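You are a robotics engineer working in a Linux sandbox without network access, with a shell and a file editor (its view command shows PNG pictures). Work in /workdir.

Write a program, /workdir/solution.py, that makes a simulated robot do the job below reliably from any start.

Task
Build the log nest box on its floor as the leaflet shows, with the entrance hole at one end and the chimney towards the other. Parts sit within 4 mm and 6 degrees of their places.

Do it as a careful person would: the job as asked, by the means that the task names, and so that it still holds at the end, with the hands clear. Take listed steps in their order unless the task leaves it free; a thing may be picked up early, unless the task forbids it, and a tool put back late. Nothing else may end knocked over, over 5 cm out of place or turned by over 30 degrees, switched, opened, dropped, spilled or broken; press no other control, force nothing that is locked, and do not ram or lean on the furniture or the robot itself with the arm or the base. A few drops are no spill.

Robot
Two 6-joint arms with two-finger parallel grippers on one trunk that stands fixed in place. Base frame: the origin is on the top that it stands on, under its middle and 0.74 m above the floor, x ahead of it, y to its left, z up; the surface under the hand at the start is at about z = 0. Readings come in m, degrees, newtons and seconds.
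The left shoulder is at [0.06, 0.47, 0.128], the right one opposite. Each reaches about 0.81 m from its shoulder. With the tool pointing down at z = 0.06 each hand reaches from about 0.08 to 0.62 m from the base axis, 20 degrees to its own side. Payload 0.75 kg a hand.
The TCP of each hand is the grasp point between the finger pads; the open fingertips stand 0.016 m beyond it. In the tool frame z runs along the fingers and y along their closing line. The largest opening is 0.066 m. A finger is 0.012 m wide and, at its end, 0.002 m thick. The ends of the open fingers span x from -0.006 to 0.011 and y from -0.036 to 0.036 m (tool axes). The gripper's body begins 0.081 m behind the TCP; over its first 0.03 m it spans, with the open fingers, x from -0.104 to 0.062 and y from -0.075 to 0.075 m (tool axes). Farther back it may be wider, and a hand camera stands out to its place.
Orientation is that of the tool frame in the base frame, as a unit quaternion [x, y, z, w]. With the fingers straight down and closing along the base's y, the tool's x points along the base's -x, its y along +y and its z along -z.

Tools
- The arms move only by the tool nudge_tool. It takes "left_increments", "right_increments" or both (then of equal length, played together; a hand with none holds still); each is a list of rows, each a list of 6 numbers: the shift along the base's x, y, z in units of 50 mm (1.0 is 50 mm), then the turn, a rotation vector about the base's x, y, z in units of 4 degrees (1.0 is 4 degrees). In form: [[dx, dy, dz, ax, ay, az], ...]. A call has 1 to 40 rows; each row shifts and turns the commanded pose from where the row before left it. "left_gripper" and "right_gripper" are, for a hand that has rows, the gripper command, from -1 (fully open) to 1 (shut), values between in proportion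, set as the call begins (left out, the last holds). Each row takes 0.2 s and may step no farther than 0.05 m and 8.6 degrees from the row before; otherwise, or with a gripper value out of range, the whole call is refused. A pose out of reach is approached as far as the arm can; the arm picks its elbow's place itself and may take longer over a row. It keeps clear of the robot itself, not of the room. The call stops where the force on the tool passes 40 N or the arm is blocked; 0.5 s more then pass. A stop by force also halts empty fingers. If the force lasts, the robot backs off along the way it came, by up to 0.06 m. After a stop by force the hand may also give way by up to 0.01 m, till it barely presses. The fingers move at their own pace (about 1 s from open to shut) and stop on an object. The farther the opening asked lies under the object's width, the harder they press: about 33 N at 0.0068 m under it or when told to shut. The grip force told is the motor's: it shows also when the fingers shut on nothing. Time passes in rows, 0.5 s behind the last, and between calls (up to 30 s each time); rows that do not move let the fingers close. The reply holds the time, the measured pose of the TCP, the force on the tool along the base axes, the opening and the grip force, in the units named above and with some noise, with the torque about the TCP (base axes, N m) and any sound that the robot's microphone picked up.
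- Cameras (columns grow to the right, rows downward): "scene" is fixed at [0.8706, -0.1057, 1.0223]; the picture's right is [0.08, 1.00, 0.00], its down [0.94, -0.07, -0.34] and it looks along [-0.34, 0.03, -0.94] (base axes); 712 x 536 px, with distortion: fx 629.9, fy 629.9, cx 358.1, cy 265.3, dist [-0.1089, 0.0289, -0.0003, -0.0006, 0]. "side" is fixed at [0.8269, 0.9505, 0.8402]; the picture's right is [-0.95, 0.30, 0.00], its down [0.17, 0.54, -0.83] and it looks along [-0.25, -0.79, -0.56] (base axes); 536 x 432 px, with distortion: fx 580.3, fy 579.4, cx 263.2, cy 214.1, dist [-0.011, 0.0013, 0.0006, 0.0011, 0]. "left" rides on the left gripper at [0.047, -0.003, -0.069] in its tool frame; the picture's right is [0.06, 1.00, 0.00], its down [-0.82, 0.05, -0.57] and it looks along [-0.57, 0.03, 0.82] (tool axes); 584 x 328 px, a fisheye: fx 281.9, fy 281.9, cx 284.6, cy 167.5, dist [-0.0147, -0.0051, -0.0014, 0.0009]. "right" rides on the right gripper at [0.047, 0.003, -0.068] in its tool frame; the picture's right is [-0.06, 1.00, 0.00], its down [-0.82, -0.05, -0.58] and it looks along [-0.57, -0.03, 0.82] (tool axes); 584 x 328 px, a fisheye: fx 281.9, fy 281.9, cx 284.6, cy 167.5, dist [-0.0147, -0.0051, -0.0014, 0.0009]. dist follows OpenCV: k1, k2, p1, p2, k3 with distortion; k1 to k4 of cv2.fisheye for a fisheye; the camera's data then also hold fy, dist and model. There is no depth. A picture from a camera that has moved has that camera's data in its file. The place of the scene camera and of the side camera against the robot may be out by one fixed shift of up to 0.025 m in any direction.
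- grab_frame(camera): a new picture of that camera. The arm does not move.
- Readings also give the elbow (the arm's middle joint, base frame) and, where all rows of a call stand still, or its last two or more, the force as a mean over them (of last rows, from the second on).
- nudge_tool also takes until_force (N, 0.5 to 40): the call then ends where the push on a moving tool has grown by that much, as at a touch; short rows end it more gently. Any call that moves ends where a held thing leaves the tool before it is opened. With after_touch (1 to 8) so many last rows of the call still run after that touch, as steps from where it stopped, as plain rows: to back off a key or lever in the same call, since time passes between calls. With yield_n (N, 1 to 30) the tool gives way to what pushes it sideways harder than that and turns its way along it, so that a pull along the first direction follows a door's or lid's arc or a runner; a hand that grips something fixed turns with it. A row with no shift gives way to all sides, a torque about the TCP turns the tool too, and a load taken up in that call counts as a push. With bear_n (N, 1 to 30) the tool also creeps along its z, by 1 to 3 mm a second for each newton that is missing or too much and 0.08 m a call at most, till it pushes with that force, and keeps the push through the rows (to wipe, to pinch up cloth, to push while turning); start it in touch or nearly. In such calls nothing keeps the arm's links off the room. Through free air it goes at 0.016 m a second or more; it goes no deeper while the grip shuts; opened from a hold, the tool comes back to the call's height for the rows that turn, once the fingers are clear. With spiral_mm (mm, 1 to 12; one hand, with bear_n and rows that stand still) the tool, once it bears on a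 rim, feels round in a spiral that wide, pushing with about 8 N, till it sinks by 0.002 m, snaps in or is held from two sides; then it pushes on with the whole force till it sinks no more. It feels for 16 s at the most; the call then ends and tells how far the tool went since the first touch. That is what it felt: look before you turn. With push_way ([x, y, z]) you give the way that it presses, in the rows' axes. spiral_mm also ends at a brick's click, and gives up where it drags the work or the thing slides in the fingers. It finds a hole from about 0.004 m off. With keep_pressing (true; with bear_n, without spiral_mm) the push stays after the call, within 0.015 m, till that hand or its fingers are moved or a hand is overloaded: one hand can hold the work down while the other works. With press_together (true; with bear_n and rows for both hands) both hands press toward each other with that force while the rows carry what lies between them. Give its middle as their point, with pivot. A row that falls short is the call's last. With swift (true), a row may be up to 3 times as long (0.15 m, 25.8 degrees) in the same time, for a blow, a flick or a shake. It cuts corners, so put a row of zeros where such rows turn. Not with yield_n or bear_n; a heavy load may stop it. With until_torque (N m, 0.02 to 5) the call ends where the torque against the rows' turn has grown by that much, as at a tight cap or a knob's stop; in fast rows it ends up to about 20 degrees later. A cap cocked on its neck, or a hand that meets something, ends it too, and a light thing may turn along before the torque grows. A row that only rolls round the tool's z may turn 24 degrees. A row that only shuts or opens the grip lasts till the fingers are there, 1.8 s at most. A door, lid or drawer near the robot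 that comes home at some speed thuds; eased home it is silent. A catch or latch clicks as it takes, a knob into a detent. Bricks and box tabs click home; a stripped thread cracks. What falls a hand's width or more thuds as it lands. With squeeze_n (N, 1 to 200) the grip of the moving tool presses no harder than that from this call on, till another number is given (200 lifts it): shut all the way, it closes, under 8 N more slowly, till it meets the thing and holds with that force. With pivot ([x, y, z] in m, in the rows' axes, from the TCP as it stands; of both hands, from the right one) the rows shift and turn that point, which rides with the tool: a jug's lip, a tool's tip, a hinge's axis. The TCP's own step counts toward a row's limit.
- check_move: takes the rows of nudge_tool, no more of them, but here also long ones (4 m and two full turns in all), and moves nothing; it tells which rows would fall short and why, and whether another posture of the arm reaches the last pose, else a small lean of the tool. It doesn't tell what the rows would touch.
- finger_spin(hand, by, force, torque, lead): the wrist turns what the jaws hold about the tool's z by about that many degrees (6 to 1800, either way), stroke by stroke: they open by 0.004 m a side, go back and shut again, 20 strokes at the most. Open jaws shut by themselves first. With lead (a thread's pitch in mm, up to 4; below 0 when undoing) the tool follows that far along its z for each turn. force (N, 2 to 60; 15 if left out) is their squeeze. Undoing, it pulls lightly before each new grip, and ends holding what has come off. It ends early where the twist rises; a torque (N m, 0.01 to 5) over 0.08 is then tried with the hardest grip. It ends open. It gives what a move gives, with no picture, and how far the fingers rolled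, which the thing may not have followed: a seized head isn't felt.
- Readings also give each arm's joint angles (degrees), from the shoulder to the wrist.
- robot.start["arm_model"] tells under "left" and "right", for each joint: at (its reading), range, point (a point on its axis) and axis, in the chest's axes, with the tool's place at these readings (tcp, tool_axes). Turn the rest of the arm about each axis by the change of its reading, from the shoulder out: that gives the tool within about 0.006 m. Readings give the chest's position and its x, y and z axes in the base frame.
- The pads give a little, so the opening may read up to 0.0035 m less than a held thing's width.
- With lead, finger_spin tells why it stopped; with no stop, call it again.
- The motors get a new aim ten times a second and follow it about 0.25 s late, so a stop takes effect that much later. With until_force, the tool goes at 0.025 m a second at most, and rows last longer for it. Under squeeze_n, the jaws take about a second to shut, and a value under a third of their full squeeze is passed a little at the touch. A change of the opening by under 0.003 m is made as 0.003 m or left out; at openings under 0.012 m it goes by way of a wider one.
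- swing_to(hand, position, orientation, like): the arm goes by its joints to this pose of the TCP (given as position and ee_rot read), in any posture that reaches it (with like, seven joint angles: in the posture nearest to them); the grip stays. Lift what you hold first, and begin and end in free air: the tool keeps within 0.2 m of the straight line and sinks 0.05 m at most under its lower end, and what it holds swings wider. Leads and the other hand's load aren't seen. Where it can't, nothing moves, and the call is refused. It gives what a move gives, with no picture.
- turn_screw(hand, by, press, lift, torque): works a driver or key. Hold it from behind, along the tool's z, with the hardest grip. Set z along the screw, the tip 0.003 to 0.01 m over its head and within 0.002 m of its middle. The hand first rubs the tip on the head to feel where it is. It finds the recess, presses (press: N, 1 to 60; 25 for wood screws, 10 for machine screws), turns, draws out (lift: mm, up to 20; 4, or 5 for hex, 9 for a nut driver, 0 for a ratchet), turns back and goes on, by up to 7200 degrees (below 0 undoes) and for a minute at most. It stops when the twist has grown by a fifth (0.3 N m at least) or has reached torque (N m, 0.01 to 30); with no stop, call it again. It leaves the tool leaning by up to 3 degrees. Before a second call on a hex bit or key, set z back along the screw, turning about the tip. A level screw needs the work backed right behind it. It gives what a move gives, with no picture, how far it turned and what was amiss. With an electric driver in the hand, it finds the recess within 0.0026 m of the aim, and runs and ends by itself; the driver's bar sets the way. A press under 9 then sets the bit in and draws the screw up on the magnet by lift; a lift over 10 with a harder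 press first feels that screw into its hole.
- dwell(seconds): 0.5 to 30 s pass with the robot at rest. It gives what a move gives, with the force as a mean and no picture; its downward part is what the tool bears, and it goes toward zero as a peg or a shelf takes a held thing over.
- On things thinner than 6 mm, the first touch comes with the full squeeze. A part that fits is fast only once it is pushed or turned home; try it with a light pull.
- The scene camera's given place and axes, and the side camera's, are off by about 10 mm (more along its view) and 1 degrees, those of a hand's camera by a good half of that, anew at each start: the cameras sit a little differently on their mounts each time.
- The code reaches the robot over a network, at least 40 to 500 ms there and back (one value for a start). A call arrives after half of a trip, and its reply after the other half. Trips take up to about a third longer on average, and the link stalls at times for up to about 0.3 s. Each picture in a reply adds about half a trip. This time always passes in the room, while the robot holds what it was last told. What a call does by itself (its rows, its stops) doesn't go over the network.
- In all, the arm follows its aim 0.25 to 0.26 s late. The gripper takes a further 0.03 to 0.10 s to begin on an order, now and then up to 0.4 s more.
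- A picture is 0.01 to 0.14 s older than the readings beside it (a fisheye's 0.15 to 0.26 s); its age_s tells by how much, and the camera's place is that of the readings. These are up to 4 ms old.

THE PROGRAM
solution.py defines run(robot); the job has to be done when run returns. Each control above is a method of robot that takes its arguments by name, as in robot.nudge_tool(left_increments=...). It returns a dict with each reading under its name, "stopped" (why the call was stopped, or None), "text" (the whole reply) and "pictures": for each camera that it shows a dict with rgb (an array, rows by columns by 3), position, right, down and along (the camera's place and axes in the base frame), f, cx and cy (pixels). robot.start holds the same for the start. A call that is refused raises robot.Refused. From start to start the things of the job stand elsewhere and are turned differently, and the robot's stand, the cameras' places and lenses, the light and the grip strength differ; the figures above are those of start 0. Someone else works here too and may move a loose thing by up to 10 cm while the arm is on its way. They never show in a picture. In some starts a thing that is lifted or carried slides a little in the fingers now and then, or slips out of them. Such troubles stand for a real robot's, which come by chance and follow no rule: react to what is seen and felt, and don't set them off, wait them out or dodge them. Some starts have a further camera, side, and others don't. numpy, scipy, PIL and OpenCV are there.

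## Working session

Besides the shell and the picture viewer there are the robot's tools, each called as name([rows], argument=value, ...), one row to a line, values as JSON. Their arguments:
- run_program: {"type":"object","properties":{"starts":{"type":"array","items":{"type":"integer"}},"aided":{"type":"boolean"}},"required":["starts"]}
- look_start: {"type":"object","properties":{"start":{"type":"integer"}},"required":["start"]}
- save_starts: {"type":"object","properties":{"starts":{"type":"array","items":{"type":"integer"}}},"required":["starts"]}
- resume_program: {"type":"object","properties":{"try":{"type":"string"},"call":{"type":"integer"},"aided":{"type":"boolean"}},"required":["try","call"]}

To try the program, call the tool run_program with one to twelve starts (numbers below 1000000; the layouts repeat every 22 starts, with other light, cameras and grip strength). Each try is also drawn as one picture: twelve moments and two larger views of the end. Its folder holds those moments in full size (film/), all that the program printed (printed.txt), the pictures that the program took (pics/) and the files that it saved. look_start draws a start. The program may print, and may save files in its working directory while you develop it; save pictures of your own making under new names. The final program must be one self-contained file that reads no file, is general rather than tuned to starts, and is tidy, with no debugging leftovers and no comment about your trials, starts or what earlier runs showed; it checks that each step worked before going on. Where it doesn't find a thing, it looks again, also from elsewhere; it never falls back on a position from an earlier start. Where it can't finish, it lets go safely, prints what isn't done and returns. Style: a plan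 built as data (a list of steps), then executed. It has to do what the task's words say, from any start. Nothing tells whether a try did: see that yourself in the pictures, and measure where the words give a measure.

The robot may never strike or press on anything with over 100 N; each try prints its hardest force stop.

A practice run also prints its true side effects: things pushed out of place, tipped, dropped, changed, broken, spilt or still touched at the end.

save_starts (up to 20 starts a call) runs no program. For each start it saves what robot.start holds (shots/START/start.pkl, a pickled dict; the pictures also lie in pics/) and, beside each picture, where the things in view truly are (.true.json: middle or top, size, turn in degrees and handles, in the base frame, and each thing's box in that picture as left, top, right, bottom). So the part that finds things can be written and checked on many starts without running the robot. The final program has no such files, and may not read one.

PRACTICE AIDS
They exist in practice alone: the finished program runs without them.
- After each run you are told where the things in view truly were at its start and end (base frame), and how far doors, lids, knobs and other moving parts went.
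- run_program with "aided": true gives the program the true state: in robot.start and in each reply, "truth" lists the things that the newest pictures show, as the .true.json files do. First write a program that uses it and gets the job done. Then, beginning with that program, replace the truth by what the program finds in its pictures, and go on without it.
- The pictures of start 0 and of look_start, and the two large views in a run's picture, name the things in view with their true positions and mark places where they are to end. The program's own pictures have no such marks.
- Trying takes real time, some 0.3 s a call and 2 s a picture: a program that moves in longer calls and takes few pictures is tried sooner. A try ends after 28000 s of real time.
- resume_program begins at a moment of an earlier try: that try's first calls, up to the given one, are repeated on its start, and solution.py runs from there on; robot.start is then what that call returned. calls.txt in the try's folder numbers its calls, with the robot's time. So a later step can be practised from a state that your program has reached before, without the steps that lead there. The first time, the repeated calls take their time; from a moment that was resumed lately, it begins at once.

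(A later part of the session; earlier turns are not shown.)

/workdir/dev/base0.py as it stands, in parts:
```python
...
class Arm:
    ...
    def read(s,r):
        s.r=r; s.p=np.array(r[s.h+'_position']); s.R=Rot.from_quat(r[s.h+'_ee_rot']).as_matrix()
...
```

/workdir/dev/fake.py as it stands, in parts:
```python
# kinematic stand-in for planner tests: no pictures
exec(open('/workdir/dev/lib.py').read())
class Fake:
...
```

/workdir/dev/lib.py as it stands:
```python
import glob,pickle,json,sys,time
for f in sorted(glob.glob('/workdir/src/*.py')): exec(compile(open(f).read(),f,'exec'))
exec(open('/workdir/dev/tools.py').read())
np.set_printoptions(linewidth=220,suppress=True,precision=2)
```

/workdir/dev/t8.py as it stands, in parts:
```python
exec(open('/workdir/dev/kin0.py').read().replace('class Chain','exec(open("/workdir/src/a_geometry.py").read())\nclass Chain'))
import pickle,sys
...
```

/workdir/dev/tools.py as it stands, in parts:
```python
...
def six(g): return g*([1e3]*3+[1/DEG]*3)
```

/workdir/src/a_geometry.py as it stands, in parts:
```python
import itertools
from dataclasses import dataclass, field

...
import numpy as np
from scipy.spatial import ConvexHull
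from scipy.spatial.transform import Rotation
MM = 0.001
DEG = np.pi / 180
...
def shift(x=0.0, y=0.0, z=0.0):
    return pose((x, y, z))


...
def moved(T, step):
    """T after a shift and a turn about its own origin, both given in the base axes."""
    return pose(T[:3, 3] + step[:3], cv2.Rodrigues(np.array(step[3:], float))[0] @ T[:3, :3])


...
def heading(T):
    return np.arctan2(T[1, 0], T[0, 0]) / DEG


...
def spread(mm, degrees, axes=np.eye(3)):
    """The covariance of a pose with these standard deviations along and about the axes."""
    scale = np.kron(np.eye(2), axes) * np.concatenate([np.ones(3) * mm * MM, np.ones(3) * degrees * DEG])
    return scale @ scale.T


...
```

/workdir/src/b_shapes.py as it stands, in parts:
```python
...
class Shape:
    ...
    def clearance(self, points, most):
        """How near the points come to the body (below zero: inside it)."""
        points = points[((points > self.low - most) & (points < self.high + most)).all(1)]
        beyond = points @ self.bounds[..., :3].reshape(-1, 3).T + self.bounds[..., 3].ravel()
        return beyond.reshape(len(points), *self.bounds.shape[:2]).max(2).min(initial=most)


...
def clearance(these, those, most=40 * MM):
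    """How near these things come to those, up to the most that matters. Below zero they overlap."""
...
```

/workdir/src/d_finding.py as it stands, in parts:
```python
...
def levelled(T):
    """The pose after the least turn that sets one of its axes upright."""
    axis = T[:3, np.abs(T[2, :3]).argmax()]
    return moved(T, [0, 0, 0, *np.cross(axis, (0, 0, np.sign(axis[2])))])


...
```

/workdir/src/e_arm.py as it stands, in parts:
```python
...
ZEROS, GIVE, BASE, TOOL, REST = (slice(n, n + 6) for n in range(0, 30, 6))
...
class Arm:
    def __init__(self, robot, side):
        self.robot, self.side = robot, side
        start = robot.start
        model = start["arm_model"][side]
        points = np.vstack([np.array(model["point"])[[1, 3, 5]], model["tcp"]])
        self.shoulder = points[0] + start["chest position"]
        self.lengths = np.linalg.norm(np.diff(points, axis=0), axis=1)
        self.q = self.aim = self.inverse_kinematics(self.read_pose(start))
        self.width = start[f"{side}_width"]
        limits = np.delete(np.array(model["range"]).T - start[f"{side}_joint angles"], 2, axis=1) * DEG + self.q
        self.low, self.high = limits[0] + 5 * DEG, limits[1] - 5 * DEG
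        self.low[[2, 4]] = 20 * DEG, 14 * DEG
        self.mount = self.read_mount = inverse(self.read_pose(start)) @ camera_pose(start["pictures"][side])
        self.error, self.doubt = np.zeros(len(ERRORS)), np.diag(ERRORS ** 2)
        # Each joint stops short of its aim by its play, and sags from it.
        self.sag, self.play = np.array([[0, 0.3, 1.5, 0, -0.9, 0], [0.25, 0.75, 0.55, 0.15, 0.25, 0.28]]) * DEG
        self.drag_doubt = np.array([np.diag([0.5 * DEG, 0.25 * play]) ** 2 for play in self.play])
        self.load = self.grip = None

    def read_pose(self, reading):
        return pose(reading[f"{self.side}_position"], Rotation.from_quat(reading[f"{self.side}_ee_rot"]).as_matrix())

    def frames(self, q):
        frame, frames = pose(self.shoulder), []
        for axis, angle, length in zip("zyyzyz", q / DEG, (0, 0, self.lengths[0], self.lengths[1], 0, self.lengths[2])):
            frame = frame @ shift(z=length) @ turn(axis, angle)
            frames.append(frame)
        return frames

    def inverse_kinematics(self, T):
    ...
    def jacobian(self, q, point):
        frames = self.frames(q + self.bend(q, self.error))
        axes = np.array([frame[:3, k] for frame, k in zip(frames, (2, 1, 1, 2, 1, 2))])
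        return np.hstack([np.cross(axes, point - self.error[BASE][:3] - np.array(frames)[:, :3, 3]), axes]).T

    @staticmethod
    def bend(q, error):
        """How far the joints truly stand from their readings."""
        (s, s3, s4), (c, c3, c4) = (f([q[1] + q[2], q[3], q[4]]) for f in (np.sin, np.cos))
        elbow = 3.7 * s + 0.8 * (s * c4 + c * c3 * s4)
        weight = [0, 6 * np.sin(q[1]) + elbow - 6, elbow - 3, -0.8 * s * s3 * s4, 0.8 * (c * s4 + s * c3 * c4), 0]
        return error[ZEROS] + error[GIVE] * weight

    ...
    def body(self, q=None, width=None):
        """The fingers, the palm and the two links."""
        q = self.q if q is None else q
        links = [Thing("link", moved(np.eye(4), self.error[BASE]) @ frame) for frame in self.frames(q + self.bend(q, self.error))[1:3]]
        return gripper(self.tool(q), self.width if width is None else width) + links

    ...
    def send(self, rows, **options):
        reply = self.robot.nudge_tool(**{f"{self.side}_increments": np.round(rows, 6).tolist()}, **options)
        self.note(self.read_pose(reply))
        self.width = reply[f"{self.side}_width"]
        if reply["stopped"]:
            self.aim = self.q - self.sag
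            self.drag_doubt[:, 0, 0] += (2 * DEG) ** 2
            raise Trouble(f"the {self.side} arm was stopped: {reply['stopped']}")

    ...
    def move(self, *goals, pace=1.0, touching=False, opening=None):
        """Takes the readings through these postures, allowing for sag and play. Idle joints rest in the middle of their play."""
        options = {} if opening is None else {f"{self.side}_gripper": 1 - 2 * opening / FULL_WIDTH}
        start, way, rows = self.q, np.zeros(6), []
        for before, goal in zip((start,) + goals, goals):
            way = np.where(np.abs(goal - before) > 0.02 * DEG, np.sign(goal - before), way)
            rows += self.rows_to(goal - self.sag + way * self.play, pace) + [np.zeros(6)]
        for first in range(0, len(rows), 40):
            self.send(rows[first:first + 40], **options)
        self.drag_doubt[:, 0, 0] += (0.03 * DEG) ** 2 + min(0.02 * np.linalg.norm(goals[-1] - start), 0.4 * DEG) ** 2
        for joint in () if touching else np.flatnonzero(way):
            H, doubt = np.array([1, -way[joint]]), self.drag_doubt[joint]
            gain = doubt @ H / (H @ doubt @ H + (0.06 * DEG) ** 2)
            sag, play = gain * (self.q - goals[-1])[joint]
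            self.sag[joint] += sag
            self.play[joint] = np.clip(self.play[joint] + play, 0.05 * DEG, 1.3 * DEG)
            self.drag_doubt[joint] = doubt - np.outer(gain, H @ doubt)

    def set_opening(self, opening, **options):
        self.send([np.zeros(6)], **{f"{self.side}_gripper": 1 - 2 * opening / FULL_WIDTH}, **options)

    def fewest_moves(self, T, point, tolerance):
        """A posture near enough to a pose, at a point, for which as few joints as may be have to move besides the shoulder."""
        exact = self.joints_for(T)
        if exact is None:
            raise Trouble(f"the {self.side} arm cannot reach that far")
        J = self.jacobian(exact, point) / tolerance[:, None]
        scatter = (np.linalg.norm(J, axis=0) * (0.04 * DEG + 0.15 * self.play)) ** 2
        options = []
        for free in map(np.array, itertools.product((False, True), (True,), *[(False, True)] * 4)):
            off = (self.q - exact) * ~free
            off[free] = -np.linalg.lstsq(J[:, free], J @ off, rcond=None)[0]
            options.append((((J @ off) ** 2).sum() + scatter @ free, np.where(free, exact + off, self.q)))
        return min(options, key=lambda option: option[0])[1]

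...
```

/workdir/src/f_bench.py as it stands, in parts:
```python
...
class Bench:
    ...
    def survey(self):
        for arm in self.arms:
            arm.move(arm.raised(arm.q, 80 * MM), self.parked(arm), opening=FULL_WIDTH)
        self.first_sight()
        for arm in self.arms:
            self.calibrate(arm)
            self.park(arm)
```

```bash
cd /workdir; cat runs/008_start0/log.txt | cut -c1-230; cat runs/008_start8/log.txt | head -20 | cut -c1-200;  grep -v move runs/008_start20/log.txt | cut -c1-230
```

```text
[1 6s]   move l 2 [ 93.3 -39.1  39.5  -0.  -11.8  52.9] err [ 1.08 -0.22 -2.63 -1.52  1.87  0.96]
[2 10s]   move r 2 [-79.2 -16.5   8.2  -0.1  -2.8 -38.8] err [-0.26 -0.36 -1.72  0.61  1.17 -0.38]
[3 10s] > calibrate left
[4 22s]   move l 1 [ -73.4   24.9  -10.2  -25.6  -23.8 -124.3] err [-1.74  0.34  0.17  3.82 -0.1  -3.15]
[6 27s]   move l 1 [-21.5 -13.3   8.9  23.1  -2.9 127. ] err [ 1.42 -0.26  0.72 -3.87 -0.17  3.08]
[8 33s]   move l 1 [ 51.9  47.7 -48.6 -57.1  48.3 -83.1] err [-0.96 -0.46  0.93  2.25 -1.25 -1.66]
[10 36s]   move l 1 [ 29.6 -54.7  81.2  -4.9 -28.4  16.4] err [-0.18 -1.48 -0.55  0.1  -0.22 -2.12]
[12 41s]   move l 1 [-73.4  27.  -65.7  76.2  23.2 -22.2] err [ 0.09  1.92 -0.76  0.05  1.38  2.93]
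[13 41s] look  l 458/510 d[-30.6  22.9   3.3  -1.7  -0.3  -2. ] MOVED leaflet [ 0.1 -3.3  0.   0.   0.  -0. ] 0.6s
[13 41s] look  l 515/571 d[-0.2 -3.6 -0.1  0.5  0.7 -0.2] 0.6s
[13 41s] look  l 566/617 d[-0.5  3.9  0.4 -0.7 -0.4  0.4] 0.6s
[13 41s] look  l 474/507 d[-2.1 -2.4 -1.4  0.  -0.6  0.1] 0.1s
[13 41s] look  l 354/375 d[-0.4 -0.5  0.   0.2  0.2 -0.2] 0.1s
[13 41s] > park left
[14 48s]   move l 1 [ 87.1 -31.6  36.8 -12.5 -18.   86.2] err [ 1.13  0.35 -0.37 -2.4   0.25  0.8 ]
[14 48s] > calibrate right
[15 52s]   move r 1 [ 56.4  34.  -23.8  32.4   2.5  87.9] err [ 0.65  0.81 -0.53 -1.59  0.38  1.23]
[17 57s]   move r 1 [ 32.9 -37.6  37.  -31.1 -28.8 -89.3] err [-0.77 -0.44  0.57  1.72 -0.34 -1.42]
[19 63s]   move r 1 [-70.7   7.4  18.2  61.7  19.1  67.7] err [ 0.86 -0.86  0.16 -1.54 -0.69  2.42]
[21 69s]   move r 1 [  28.8    7.6  -28.4  -53.    -3.2 -117.6] err [-0.89  1.39 -0.66  1.75  1.4  -2.02]
[23 75s]   move r 1 [-42.4  27.9  -5.4  42.3  19.5 104.8] err [ 0.53 -1.33  1.32 -1.23 -1.55  0.75]
[24 75s] look  r 528/639 d[-28.3  18.8   7.1   0.5   5.2  -3.3] 0.8s
[24 75s] look  r 504/579 d[ 0.4 -3.  -0.2  1.8  0.7 -1.2] 0.6s
[24 75s] look  r 523/585 d[-0.6 -0.4 -0.3  0.1 -0.1  0. ] 0.7s
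[24 75s] look  r 735/823 d[ 0.6 -2.  -1.6  0.1  0.1 -0.1] 0.2s
[24 75s] look  r 493/534 d[-0.1  0.1  0.9 -0.1 -0.1  0.1] 0.2s
[24 75s] > park right
[25 82s]   move r 1 [ -4.9 -38.6   3.3 -51.8  -9.5 -53.9] err [-0.45  0.42 -1.04  0.75  0.74 -0.51]
[25 82s] {'board': 0, 'floor': 0, 'roof': 0, 'log': 0, 'leaflet': 0, 'plain gable': 0, 'ridge pole': 0, 'chimney': 0}
[25 82s]    truth floor [0. 0. 0.] 0 est err [ 0.  0.  0.  0. -0. -0.]
[25 82s]    truth log [ 132. -145.   12.] 0 est err [ 0.2  0.1 -0.5  0.  -0.   0.2]
[25 82s]    truth log [ 132. -198.   12.] 0 est err [ 0.2  0.7 -0.5 -0.   0.   0.2]
[25 82s]    truth log [ 132. -251.   12.] 0 est err [ 0.3  1.  -0.5  0.  -0.   0. ]
[25 82s]    truth log [ 132. -304.   12.] 0 est err [ 0.3  0.6 -0.5  0.   0.   0.1]
[25 82s]    truth log [  87. -359.   12.] 0 est err [ 0.3  0.3 -0.5 -0.   0.   0.1]
[25 82s]    truth log [ 132. -410.   12.] 0 est err [ 0.1 -0.1 -0.5 -0.  -0.   0. ]
[25 82s]    truth log [  15. -225.   12.] 0 est err [-0.6  0.4 -0.5  0.  -0.   0.1]
[25 82s]    truth log [ -37. -225.   12.] 0 est err [-0.7  0.5 -0.5  0.   0.  -0.1]
[25 82s]    truth log [200.   0.  12.] 0 est err [-0.2  0.6 -0.5 -0.  -0.   0.2]
[25 82s]    truth log [145.   0.  12.] 0 est err [-0.1  0.5 -0.5  0.   0.   0.2]
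[25 82s]    truth log [200. 200.  12.] 0 est err [-0.1  1.6 -0.5 -0.   0.   0.4]
[25 82s]    truth log [-10. 137.  12.] 0 est err [-0.1  1.5 -0.5  0.  -0.  -0. ]
[25 82s]    truth entrance gable [145. 200.   0.] 0 est err [-0.1  0.6  0.   0.   0.  -0.1]
[25 82s]    truth plain gable [ -97. -284.    0.] 0 est err [-0.5  0.1 -0.7 -0.  -0.  -0.3]
[25 82s]    truth ridge pole [-10. 192.   8.] 0 est err [-0.5  1.6  0.  -0.   0.   0.1]
[25 82s] left mount [ 0.5 -2.   6.8 -0.2  0.5 -0.7] zeros [ 0.5 -0.4  0.4 -2.4  0.6  3.1] base [-24.9  20.3  -1.6  -0.2  -0.2   0.3] sag [ 0.9  0.5 -0.9 -1.5  0.8  0.9] play [1.7 4.  7.1 2.1 2.7 2.1]
[25 82s] right mount [-2.6 -0.2 -7.2 -0.3 -0.2  0.3] zeros [-0.1 -0.3 -0.4  2.5  2.8  5.2] base [-18.3  15.8   0.8   0.1   0.4  -0.2] sag [-0.4 -0.1 -0.2  0.5  0.2  0. ] play [3.  6.2 5.  2.8 3.7 0.5]
[25 82s] > glance
[26 82s] {'board': 0, 'floor': 0, 'roof': 0, 'log': 0, 'leaflet': 0, 'plain gable': 0, 'ridge pole': 0, 'chimney': 0}
[1 6s]   move l 2 [ 93.3 -39.4  40.    0.1 -12.   52.9] err [ 0.85 -0.37 -2.52 -1.26  1.58  1.02]
[2 10s]   move r 2 [-78.8 -15.4   6.8  -0.1  -2.5 -38.5] err [-0.2  -0.54 -1.83  0.6   1.2  -0.55]
[3 10s] > calibrate left
[4 22s]   move l 1 [ -74.9   32.7  -21.1  -24.8  -21.2 -127.2] err [-1.35  0.8  -0.5   3.49  0.8  -2.98]
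[6 27s]   move l 1 [-20.1 -14.   11.5  22.4  -4.6 129.7] err [ 1.33 -0.12  1.07 -3.86 -0.69  3.08]
[8 32s]   move l 1 [ 51.2  -3.5  28.1 -64.4   5.6 -76.5] err [-1.41 -1.34 -0.09  3.36 -1.23 -3.96]
[10 38s]   move l 1 [-60.4  -6.5 -13.6  90.1   8.6   8.1] err [ 0.49  0.23  0.23 -1.53  1.12  3.33]
[12 41s]   move l 1 [ 39.2  31.1 -43.7 -21.7  24.  102.8] err [ 0.61  1.8  -1.62 -1.94  1.81 -0.34]
[13 41s] look  l 469/491 d[ -6.3 -14.9  -3.5   1.9  -1.8  -0.1] 0.6s
[13 41s] look  l 437/497 d[-0.8  1.6  0.5 -0.1 -0.2 -0. ] 0.5s
[13 41s] look  l 421/445 d[ 0.2  1.  -0.7 -0.2 -0.  -0.1] MOVED leaflet [ 0.1 -3.5  0.   0.  -0.  -0.2] 0.5s
[13 41s] look  l 502/547 d[ 0.2  1.3 -0.8  0.1 -0.  -0.1] 0.2s
[13 41s] look  l 480/530 d[ 0.9  0.6  0.1  0.  -0.   0.1] 0.2s
[13 41s] > park left
[14 47s]   move l 1 [ 64.3 -40.7  42.1   0.1 -15.9 -37.1] err [ 0.38 -0.71  0.78  0.66 -1.6   1.07]
[14 47s] > calibrate right
[14 47s] Traceback (most recent call last):
  File "solution.py", line 1241, in run
    try: _run(SPY)
         ~~~~^^^^^
[3 10s] > calibrate left
[13 42s] look  l 515/555 d[  9.  -22.9   7.2  -3.6   1.5   0.9] MOVED leaflet [ 5.4 -1.1 -0.   0.  -0.1 -0.4] 0.6s
[13 42s] look  l 442/533 d[-0.4 -0.  -2.3  0.1  0.1  0.1] 0.6s
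[13 42s] look  l 516/562 d[-1.9 -1.1  1.9 -0.2 -0.5  0.2] 0.5s
[13 42s] look  l 406/464 d[ 0.8  0.5 -0.2  0.   0.3  0. ] 0.1s
[13 42s] look  l 507/570 d[-0.9  1.1 -0.7 -0.2  0.3 -0.1] 0.2s
[13 42s] > park left
[14 50s] > calibrate right
[24 77s] look  r 639/713 d[  2.5 -25.3  -6.9  -4.3   3.1  -2.7] 0.7s
[24 77s] look  r 592/680 d[-0.7 -7.4 -0.2  1.4  0.2 -0.6] 0.8s
[24 77s] look  r 672/730 d[ 3.5 -3.  -1.7  0.3  0.9  0.8] 0.7s
[24 77s] look  r 614/665 d[ 0.1  0.2  0.2 -0.3 -0.4 -0.2] 0.2s
[24 77s] look  r 505/565 d[ 1.1  0.4  0.9 -0.5 -0.1  0. ] 0.2s
[24 77s] > park right
[25 84s] {'board': 0, 'floor': 0, 'roof': 0, 'log': 0, 'leaflet': 0, 'plain gable': 0, 'ridge pole': 0, 'chimney': 0}
[25 84s]    truth floor [0. 0. 0.] 0 est err [ 0.  0.  0.  0.  0. -0.]
[25 84s]    truth log [ 132. -145.   12.] 0 est err [ 0.7  0.6 -0.5 -0.  -0.  -0. ]
[25 84s]    truth log [ 132. -198.   12.] 0 est err [ 0.6  0.3 -0.5 -0.   0.  -0. ]
[25 84s]    truth log [ 132. -251.   12.] 0 est err [ 0.8  0.1 -0.5 -0.   0.   0. ]
[25 84s]    truth log [ 132. -304.   12.] 0 est err [ 1.  -0.  -0.5  0.  -0.  -0.1]
[25 84s]    truth log [ 149. -348.   12.] 0 est err [ 1.   0.1 -0.3  1.1 -0.2 -0.5]
[25 84s]    truth log [ 132. -410.   12.] 0 est err [ 1.1 -0.  -0.5  0.  -0.  -0.2]
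[25 84s]    truth log [  15. -225.   12.] 0 est err [ 0.8  0.  -0.5  0.  -0.   0.1]
[25 84s]    truth log [ -37. -225.   12.] 0 est err [ 0.7  0.1 -0.5  0.   0.   0. ]
[25 84s]    truth log [200.   0.  12.] 0 est err [ 1.   0.8 -0.5  0.   0.   0. ]
[25 84s]    truth log [155. -28.  12.] 0 est err [ 0.3  0.6 -0.5 -0.   0.   0.5]
[25 84s]    truth log [200. 200.  12.] 0 est err [-0.3  0.9 -0.5  0.   0.   0.2]
[25 84s]    truth log [-10. 137.  12.] 0 est err [-0.   0.4 -0.5 -0.   0.  -0. ]
[25 84s]    truth entrance gable [115. 201.   0.] 0 est err [-0.2  1.6  0.  -0.   0.  -0.2]
[25 84s]    truth plain gable [-181. -292.  -12.] 90 est err [ 35.4 -12.2  10.8 -29.6 -85.   -0.3]
[25 84s]    truth ridge pole [-10. 192.   8.] 0 est err [-0.3  1.   0.  -0.  -0.   0.1]
[25 84s] left mount [-2.1  3.4  9.8 -0.5 -0.7 -0.2] zeros [ 0.4 -0.1 -0.2 -3.3 -0.5 -0.6] base [  9.9 -16.7  -1.1  -0.3  -0.1  -0.1] sag [ 1.  -0.5 -0.2 -1.2  0.8  1.3] play [2.6 8.4 9.1 2.6 4.6 1.1]
[25 84s] right mount [ 4.6  4.4  2.3 -0.4 -0.5  0.2] zeros [ 0.4 -0.3 -0.2 -3.3  2.   4.6] base [  7.7 -19.4  -4.   -0.4   0.3   0.1] sag [-0.8  0.2 -0.8  0.9  1.6 -1.3] play [2.6 6.1 3.3 2.5 3.2 0.5]
[25 84s] > glance
[26 84s] {'board': 0, 'floor': 0, 'roof': 0, 'log': 0, 'leaflet': 0, 'plain gable': 0, 'ridge pole': 0, 'chimney': 0}
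```

```bash
cd /workdir; cat > dev/u6.py <<'E'
exec(open('/workdir/dev/lib.py').read())
from scipy.optimize import least_squares
class R: pass
for d in sys.argv[1:]:
    st,tape=pickle.load(open(d+'/tape.pkl','rb')); r=R(); r.start=st
    for h in('left','right'):
        a=Arm(r,h); T0=a.read_pose(st); calls=[(k[h+'_increments'],rep) for n,k,rep in tape if h+'_increments' in k]
        if len(calls)<4: continue
        def errs(x):
            T=moved(T0,x); out=[]; last=a.inverse_kinematics(T); W=[]
            for rows,rep in calls:
                for row in rows: T=moved(T,np.array(row)*np.repeat([.05,4*DEG],3))
                q=a.inverse_kinematics(T); out.append(a.inverse_kinematics(a.read_pose(rep))-q); W.append(np.sign(q-last)); last=q
            return np.array(out),np.array(W)
        def f(z):
            e,W=errs(z[:6]); return np.r_[((e+W*a.play-z[6:12])/DEG).ravel(),z[6:12][[0,3,5]]/DEG*2,z[6:12]/DEG*.3]
        z=least_squares(f,np.zeros(12)).x; print(d,h,st[h+'_position'],st[h+'_ee_rot'],'E',six(z[:6]),'sag',z[6:]/DEG,'cmd0',moved(T0,z[:6])[:3,3]*1e3,Rotation.from_matrix(moved(T0,z[:6])[:3,:3]).as_quat()*10)
        e,W=errs(z[:6]); 
        if d==sys.argv[1]: print(np.hstack([errs(np.zeros(6))[0]/DEG,e/DEG,W]))
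E
python3 dev/u6.py runs/008_start0 runs/008_start20 runs/008_start8
```

```text
runs/008_start0 left [0.3396, 0.0954, 0.2242] [0.003, 1.0, 0.01, -0.007] E [-0.14  0.01 10.4  -1.18 -0.91 -0.04] sag [ 0.04  0.64  0.74  0.04 -0.13  0.  ] cmd0 [339.46  95.41 234.6 ] [ 0.03 10.   -0.    0.01]
[[ 0.83  0.83 -1.68 -1.37  1.22  0.68 -0.08  1.06  0.    0.01  0.2  -0.23  1.   -1.    1.   -1.   -1.    1.  ]
 [-0.44 -0.29 -0.16  2.47  1.1  -1.93  0.24  0.11  1.58  0.26 -0.15  0.33 -1.    1.   -1.   -1.   -1.   -1.  ]
 [ 1.02  0.76 -0.83 -1.77  0.93  0.99  0.32  1.25  0.3  -0.07  0.12 -0.37 -1.   -1.    1.    1.   -1.    1.  ]
 [-0.31 -0.93  1.3   0.97 -0.86 -0.71 -0.32  0.47  1.27  0.65 -0.25  0.23  1.    1.   -1.   -1.    1.   -1.  ]
 [-0.47 -1.06 -0.65  1.02 -0.41 -2.83 -0.24  0.9   0.21  0.39  0.03 -0.15  1.   -1.    1.   -1.   -1.    1.  ]
 [ 0.04 -0.17  0.07  0.58  0.35  0.41  0.47  0.24  1.41 -0.39 -0.21  0.16 -1.    1.   -1.    1.    1.   -1.  ]
 [ 0.74  0.9  -1.66 -1.33  1.1   0.67 -0.15  1.22 -0.08  0.02  0.08 -0.24  1.   -1.    1.   -1.   -1.    1.  ]]
runs/008_start0 right [0.3409, -0.2408, 0.2271] [-0.003, 1.0, -0.005, -0.008] E [ 0.38  1.27  5.75  0.62 -0.98  0.08] sag [-0.05  0.71  0.43 -0.04  0.23 -0.  ] cmd0 [ 341.28 -239.53  232.85] [-0.04 10.    0.    0.01]
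[[-0.01  0.69 -0.77  0.76  0.52 -0.1   0.2   1.22 -0.27  0.1   0.47  0.18 -1.   -1.    1.    1.   -1.   -1.  ]
 [ 0.15  0.05 -0.04 -1.14  0.37  0.58 -0.35  0.36  0.95 -0.2   0.17 -0.41  1.    1.   -1.    1.    1.    1.  ]
 [-0.63  0.7  -0.55  0.97  0.51 -0.44 -0.26  1.01 -0.03  0.05  0.64  0.38  1.   -1.    1.   -1.   -1.   -1.  ]
 [ 0.69 -1.11 -0.4  -1.01 -0.63  1.72  0.09  0.09  0.28 -0.32 -0.06 -0.23 -1.    1.    1.    1.    1.    1.  ]
 [-0.73  0.29 -0.11  1.23  1.3  -0.26 -0.27  0.34  0.79  0.03  0.42  0.33  1.    1.   -1.   -1.   -1.   -1.  ]
 [ 0.39 -1.07  1.23 -0.54 -0.89  0.51  0.16  0.18  1.03 -0.34 -0.3  -0.31 -1.    1.   -1.    1.    1.    1.  ]
 [-0.07  0.53 -0.68  0.78  0.58  0.06  0.13  1.09 -0.21  0.11  0.53  0.35 -1.   -1.    1.   -1.   -1.   -1.  ]]
runs/008_start20 left [0.3408, 0.091, 0.2251] [0.004, 1.0, 0.008, -0.006] E [-0.89 -1.95  9.   -1.26 -0.94 -0.08] sag [0.11 0.75 0.47 0.06 0.26 0.  ] cmd0 [339.91  89.05 234.1 ] [ 0.05 10.   -0.03  0.02]
runs/008_start20 right [0.3108, -0.1666, 0.2554] [-0.003, 1.0, -0.007, -0.006] E [-0.25  0.98  7.5   1.   -0.93 -0.03] sag [-0.04  0.66  0.48 -0.05  0.39  0.  ] cmd0 [ 310.55 -165.62  262.9 ] [-0.03 10.    0.02  0.02]
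runs/008_start8 left [0.3393, 0.0942, 0.2248] [0.004, 1.0, 0.009, -0.008] E [ 0.38 -0.21 11.28 -1.16 -1.03 -0.21] sag [ 0.06  0.47  0.85 -0.04 -0.    0.  ] cmd0 [339.68  93.99 236.08] [ 0.06 10.   -0.01  0.01]
```

```bash
cd /workdir; python3 - <<'E'
s=open('src/e_arm.py').read()
s=s.replace('''        self.q = self.aim = self.inverse_kinematics(self.read_pose(start))
''','''        self.q = self.inverse_kinematics(self.read_pose(start))
        self.aim = self.inverse_kinematics(shift(z=8 * MM) @ levelled(self.read_pose(start)))
''')
s=s.replace('''        # Each joint stops short of its aim by its play, and sags from it.
        self.sag, self.play = np.array([[0, 0.3, 1.5, 0, -0.9, 0], [0.25, 0.75, 0.55, 0.15, 0.25, 0.28]]) * DEG
        self.drag_doubt = np.array([np.diag([0.5 * DEG, 0.25 * play]) ** 2 for play in self.play])
''','''        # Each joint sags from its aim and stops short of it by its play. The aim itself is known only by reckoning.
        self.sag, self.play = np.array([[0, 0.65, 0.55, 0, 0.15, 0], [0.27, 0.6, 0.55, 0.18, 0.22, 0.27]]) * DEG
        self.drag_doubt = np.diag(np.concatenate([[3 * MM] * 3, [0.3 * DEG] * 3, 0.5 * self.play, 0.3 * self.play]) ** 2)
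''')
s=s.replace('''            self.drag_doubt[:, 0, 0] += (2 * DEG) ** 2
''','''            self.drag_doubt[:6, :6] += spread(8, 1.5)
''')
a=s.index('        self.drag_doubt[:, 0, 0] += (0.03'); b=s.index('    def set_opening')
s=s[:a]+'''        self.learn_drag(goals[-1], way * (not touching), min(1, np.linalg.norm(goals[-1] - start) / (40 * DEG)))

    def learn_drag(self, goal, way, change):
        """Corrects the aim, the sag and the play by how far the joints that moved have missed their goal."""
        self.drag_doubt[6:, 6:] += np.diag(np.concatenate([(0.04 + 0.4 * change) * self.play, (0.03 + 0.1 * change) * self.play]) ** 2)
        T = self.frames(self.aim)[-1]
        from_pose = np.linalg.inv(self.jacobian(self.aim, T[:3, 3])) @ block_diag(np.eye(3), T[:3, :3])
        H = np.hstack([from_pose, np.eye(6), -np.diag(way)])[way != 0]
        gain = self.drag_doubt @ H.T @ np.linalg.inv(H @ self.drag_doubt @ H.T + np.eye(len(H)) * ((0.06 + 0.1 * change) * DEG) ** 2)
        aim, sag, play = (gain @ (self.q - goal)[way != 0]).reshape(3, 6)
        self.aim, self.sag, self.play = self.aim + from_pose @ aim, self.sag + sag, np.clip(self.play + play, 0.05 * DEG, 1.3 * DEG)
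        self.drag_doubt = self.drag_doubt - gain @ H @ self.drag_doubt

'''+s[b:]
s=s.replace('''        frames = self.frames(q + self.bend(q, self.error))
        axes = np.array([frame[:3, k] for frame, k in zip(frames, (2, 1, 1, 2, 1, 2))])
        return np.hstack([np.cross(axes, point - self.error[BASE][:3] - np.array(frames)[:, :3, 3]), axes]).T
''','''        frames = self.frames(q)
        axes = np.array([frame[:3, k] for frame, k in zip(frames, (2, 1, 1, 2, 1, 2))])
        return np.hstack([np.cross(axes, point - np.array(frames)[:, :3, 3]), axes]).T
''')
s=s.replace('''        J = self.jacobian(exact, point) / tolerance[:, None]''','''        J = self.jacobian(exact + self.bend(exact, self.error), point - self.error[BASE][:3]) / tolerance[:, None]''')
open('src/e_arm.py','w').write(s)
s=open('src/a_geometry.py').read()
s=s.replace('from scipy.spatial import ConvexHull','from scipy.linalg import block_diag\nfrom scipy.spatial import ConvexHull').replace('dataclass, field','dataclass')
s=s.replace('np.kron(np.eye(2), axes)','block_diag(axes, axes)')
open('src/a_geometry.py','w').write(s)
E
cat > dev/replay.py <<'E'
exec(open('/workdir/dev/lib.py').read())
class End(BaseException): pass
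class Replay:
    class Refused(Exception): pass
    def __init__(s,d,stop=1e9):
        s.d=d; s.start,s.tape=pickle.load(open(d+'/tape.pkl','rb')); s.n=0; s.stop=stop
    def __getattr__(s,name):
        def call(**k):
            if s.n>=min(len(s.tape),s.stop): raise End()
            n,k0,r=s.tape[s.n]; s.n+=1
            if n!=name or k.get('camera')!=k0.get('camera'): raise End(f'diverged at {s.n}: {n} {name}')
            r=dict(r)
            if r.get('pictures'): r['pictures']={c:{**p,'rgb':cv2.imread(f'{s.d}/pics/{s.n:03d}_{c}.png')[...,::-1]} for c,p in r['pictures'].items()}
            return r
        return call
E
cat > dev/u7.py <<'E'
exec(open('/workdir/dev/replay.py').read())
r=Replay('runs/008_start8'); b=Bench(r)
try: b.survey()
except BaseException as e: print(repr(e))
a=b.arms[1]
for t in b.things: print(t.kind,t.T[:3,3]*1e3,heading(t.T).round(),clearance(a.body()[3:4],[t],.1)*1e3)
E
python3 dev/u7.py 2>&1 | tail -22
```

```text
[ WARN:0@0.465] global loadsave.cpp:275 findDecoder imread_('runs/008_start8/pics/003_scene.png'): can't open/read file: check file path/integrity
TypeError("'NoneType' object is not subscriptable")
```

```bash
cd /workdir; ls runs/008_start8/pics | head -30; head -8 runs/008_start8/calls.txt | cut -c1-150
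```

```text
000_left.json
000_left.png
000_right.json
000_right.png
000_scene.json
000_scene.png
000_side.json
000_side.png
004_scene.json
004_scene.png
007_left.json
007_left.png
010_left.json
010_left.png
013_left.json
013_left.png
015_left.json
015_left.png
018_left.json
018_left.png
1 5.6 s nudge_tool
2 9.9 s nudge_tool
3 10.0 s grab_frame
4 21.5 s nudge_tool
5 21.6 s grab_frame
6 26.9 s nudge_tool
7 26.9 s grab_frame
8 32.5 s nudge_tool
```

```bash
cd /workdir; python3 - <<'E'
s=open('dev/replay.py').read()
s=s.replace("s.n=0; s.stop=stop","s.n=0; s.stop=stop; s.files=sorted((f for f in glob.glob(d+'/pics/*.png') if '/000_' not in f),key=lambda f:int(f.split('/')[-1].split('_')[0])); s.k=0")
s=s.replace("""            if r.get('pictures'): r['pictures']={c:{**p,'rgb':cv2.imread(f'{s.d}/pics/{s.n:03d}_{c}.png')[...,::-1]} for c,p in r['pictures'].items()}
""","""            if r.get('pictures'): r['pictures']={c:{**p,'rgb':cv2.imread(s.files[s.k])[...,::-1]} for c,p in r['pictures'].items()}; s.k+=1
""")
open('dev/replay.py','w').write(s)
E
python3 dev/u7.py 2>&1 | tail -22
```

```text
  ret = ret.dtype.type(ret / rcount)
ValueError('not enough values to unpack (expected 2, got 0)')
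board [495.07 -80.07  -0.41] 180.0 100.0
floor [433.55 -80.13  12.  ] -0.0 100.0
roof [425.57 249.31  12.  ] 180.0 100.0
log [ 564.86 -225.73   23.5 ] -0.0 100.0
log [578.39 -81.58  23.5 ] 89.0 100.0
log [ 564.56 -386.01   23.5 ] 179.0 100.0
log [ 395.56 -305.55   23.51] 90.0 100.0
log [ 597.84 -465.71   20.86] -2.0 100.0
log [633.36 -81.93  23.5 ] 89.0 100.0
log [ 564.64 -332.78   23.5 ] -1.0 100.0
log [ 549.33 -422.13   23.53] -2.0 100.0
log [ 454.77 -286.84   23.5 ] 90.0 100.0
log [ 565.53 -280.59   23.5 ] -0.0 100.0
log [635.16 118.1   23.5 ] 90.0 100.0
log [423.99  56.3   23.5 ] 180.0 100.0
leaflet [ 269.44 -130.34    0.  ] 2.0 58.56526695375494
plain gable [ 340.89 -305.21   12.  ] -91.0 100.0
plain gable [579.7  118.86  12.  ] 90.0 100.0
ridge pole [424.87 111.64  20.  ] -0.0 100.0
chimney [554.66 324.82  30.4 ] 29.0 100.0
```

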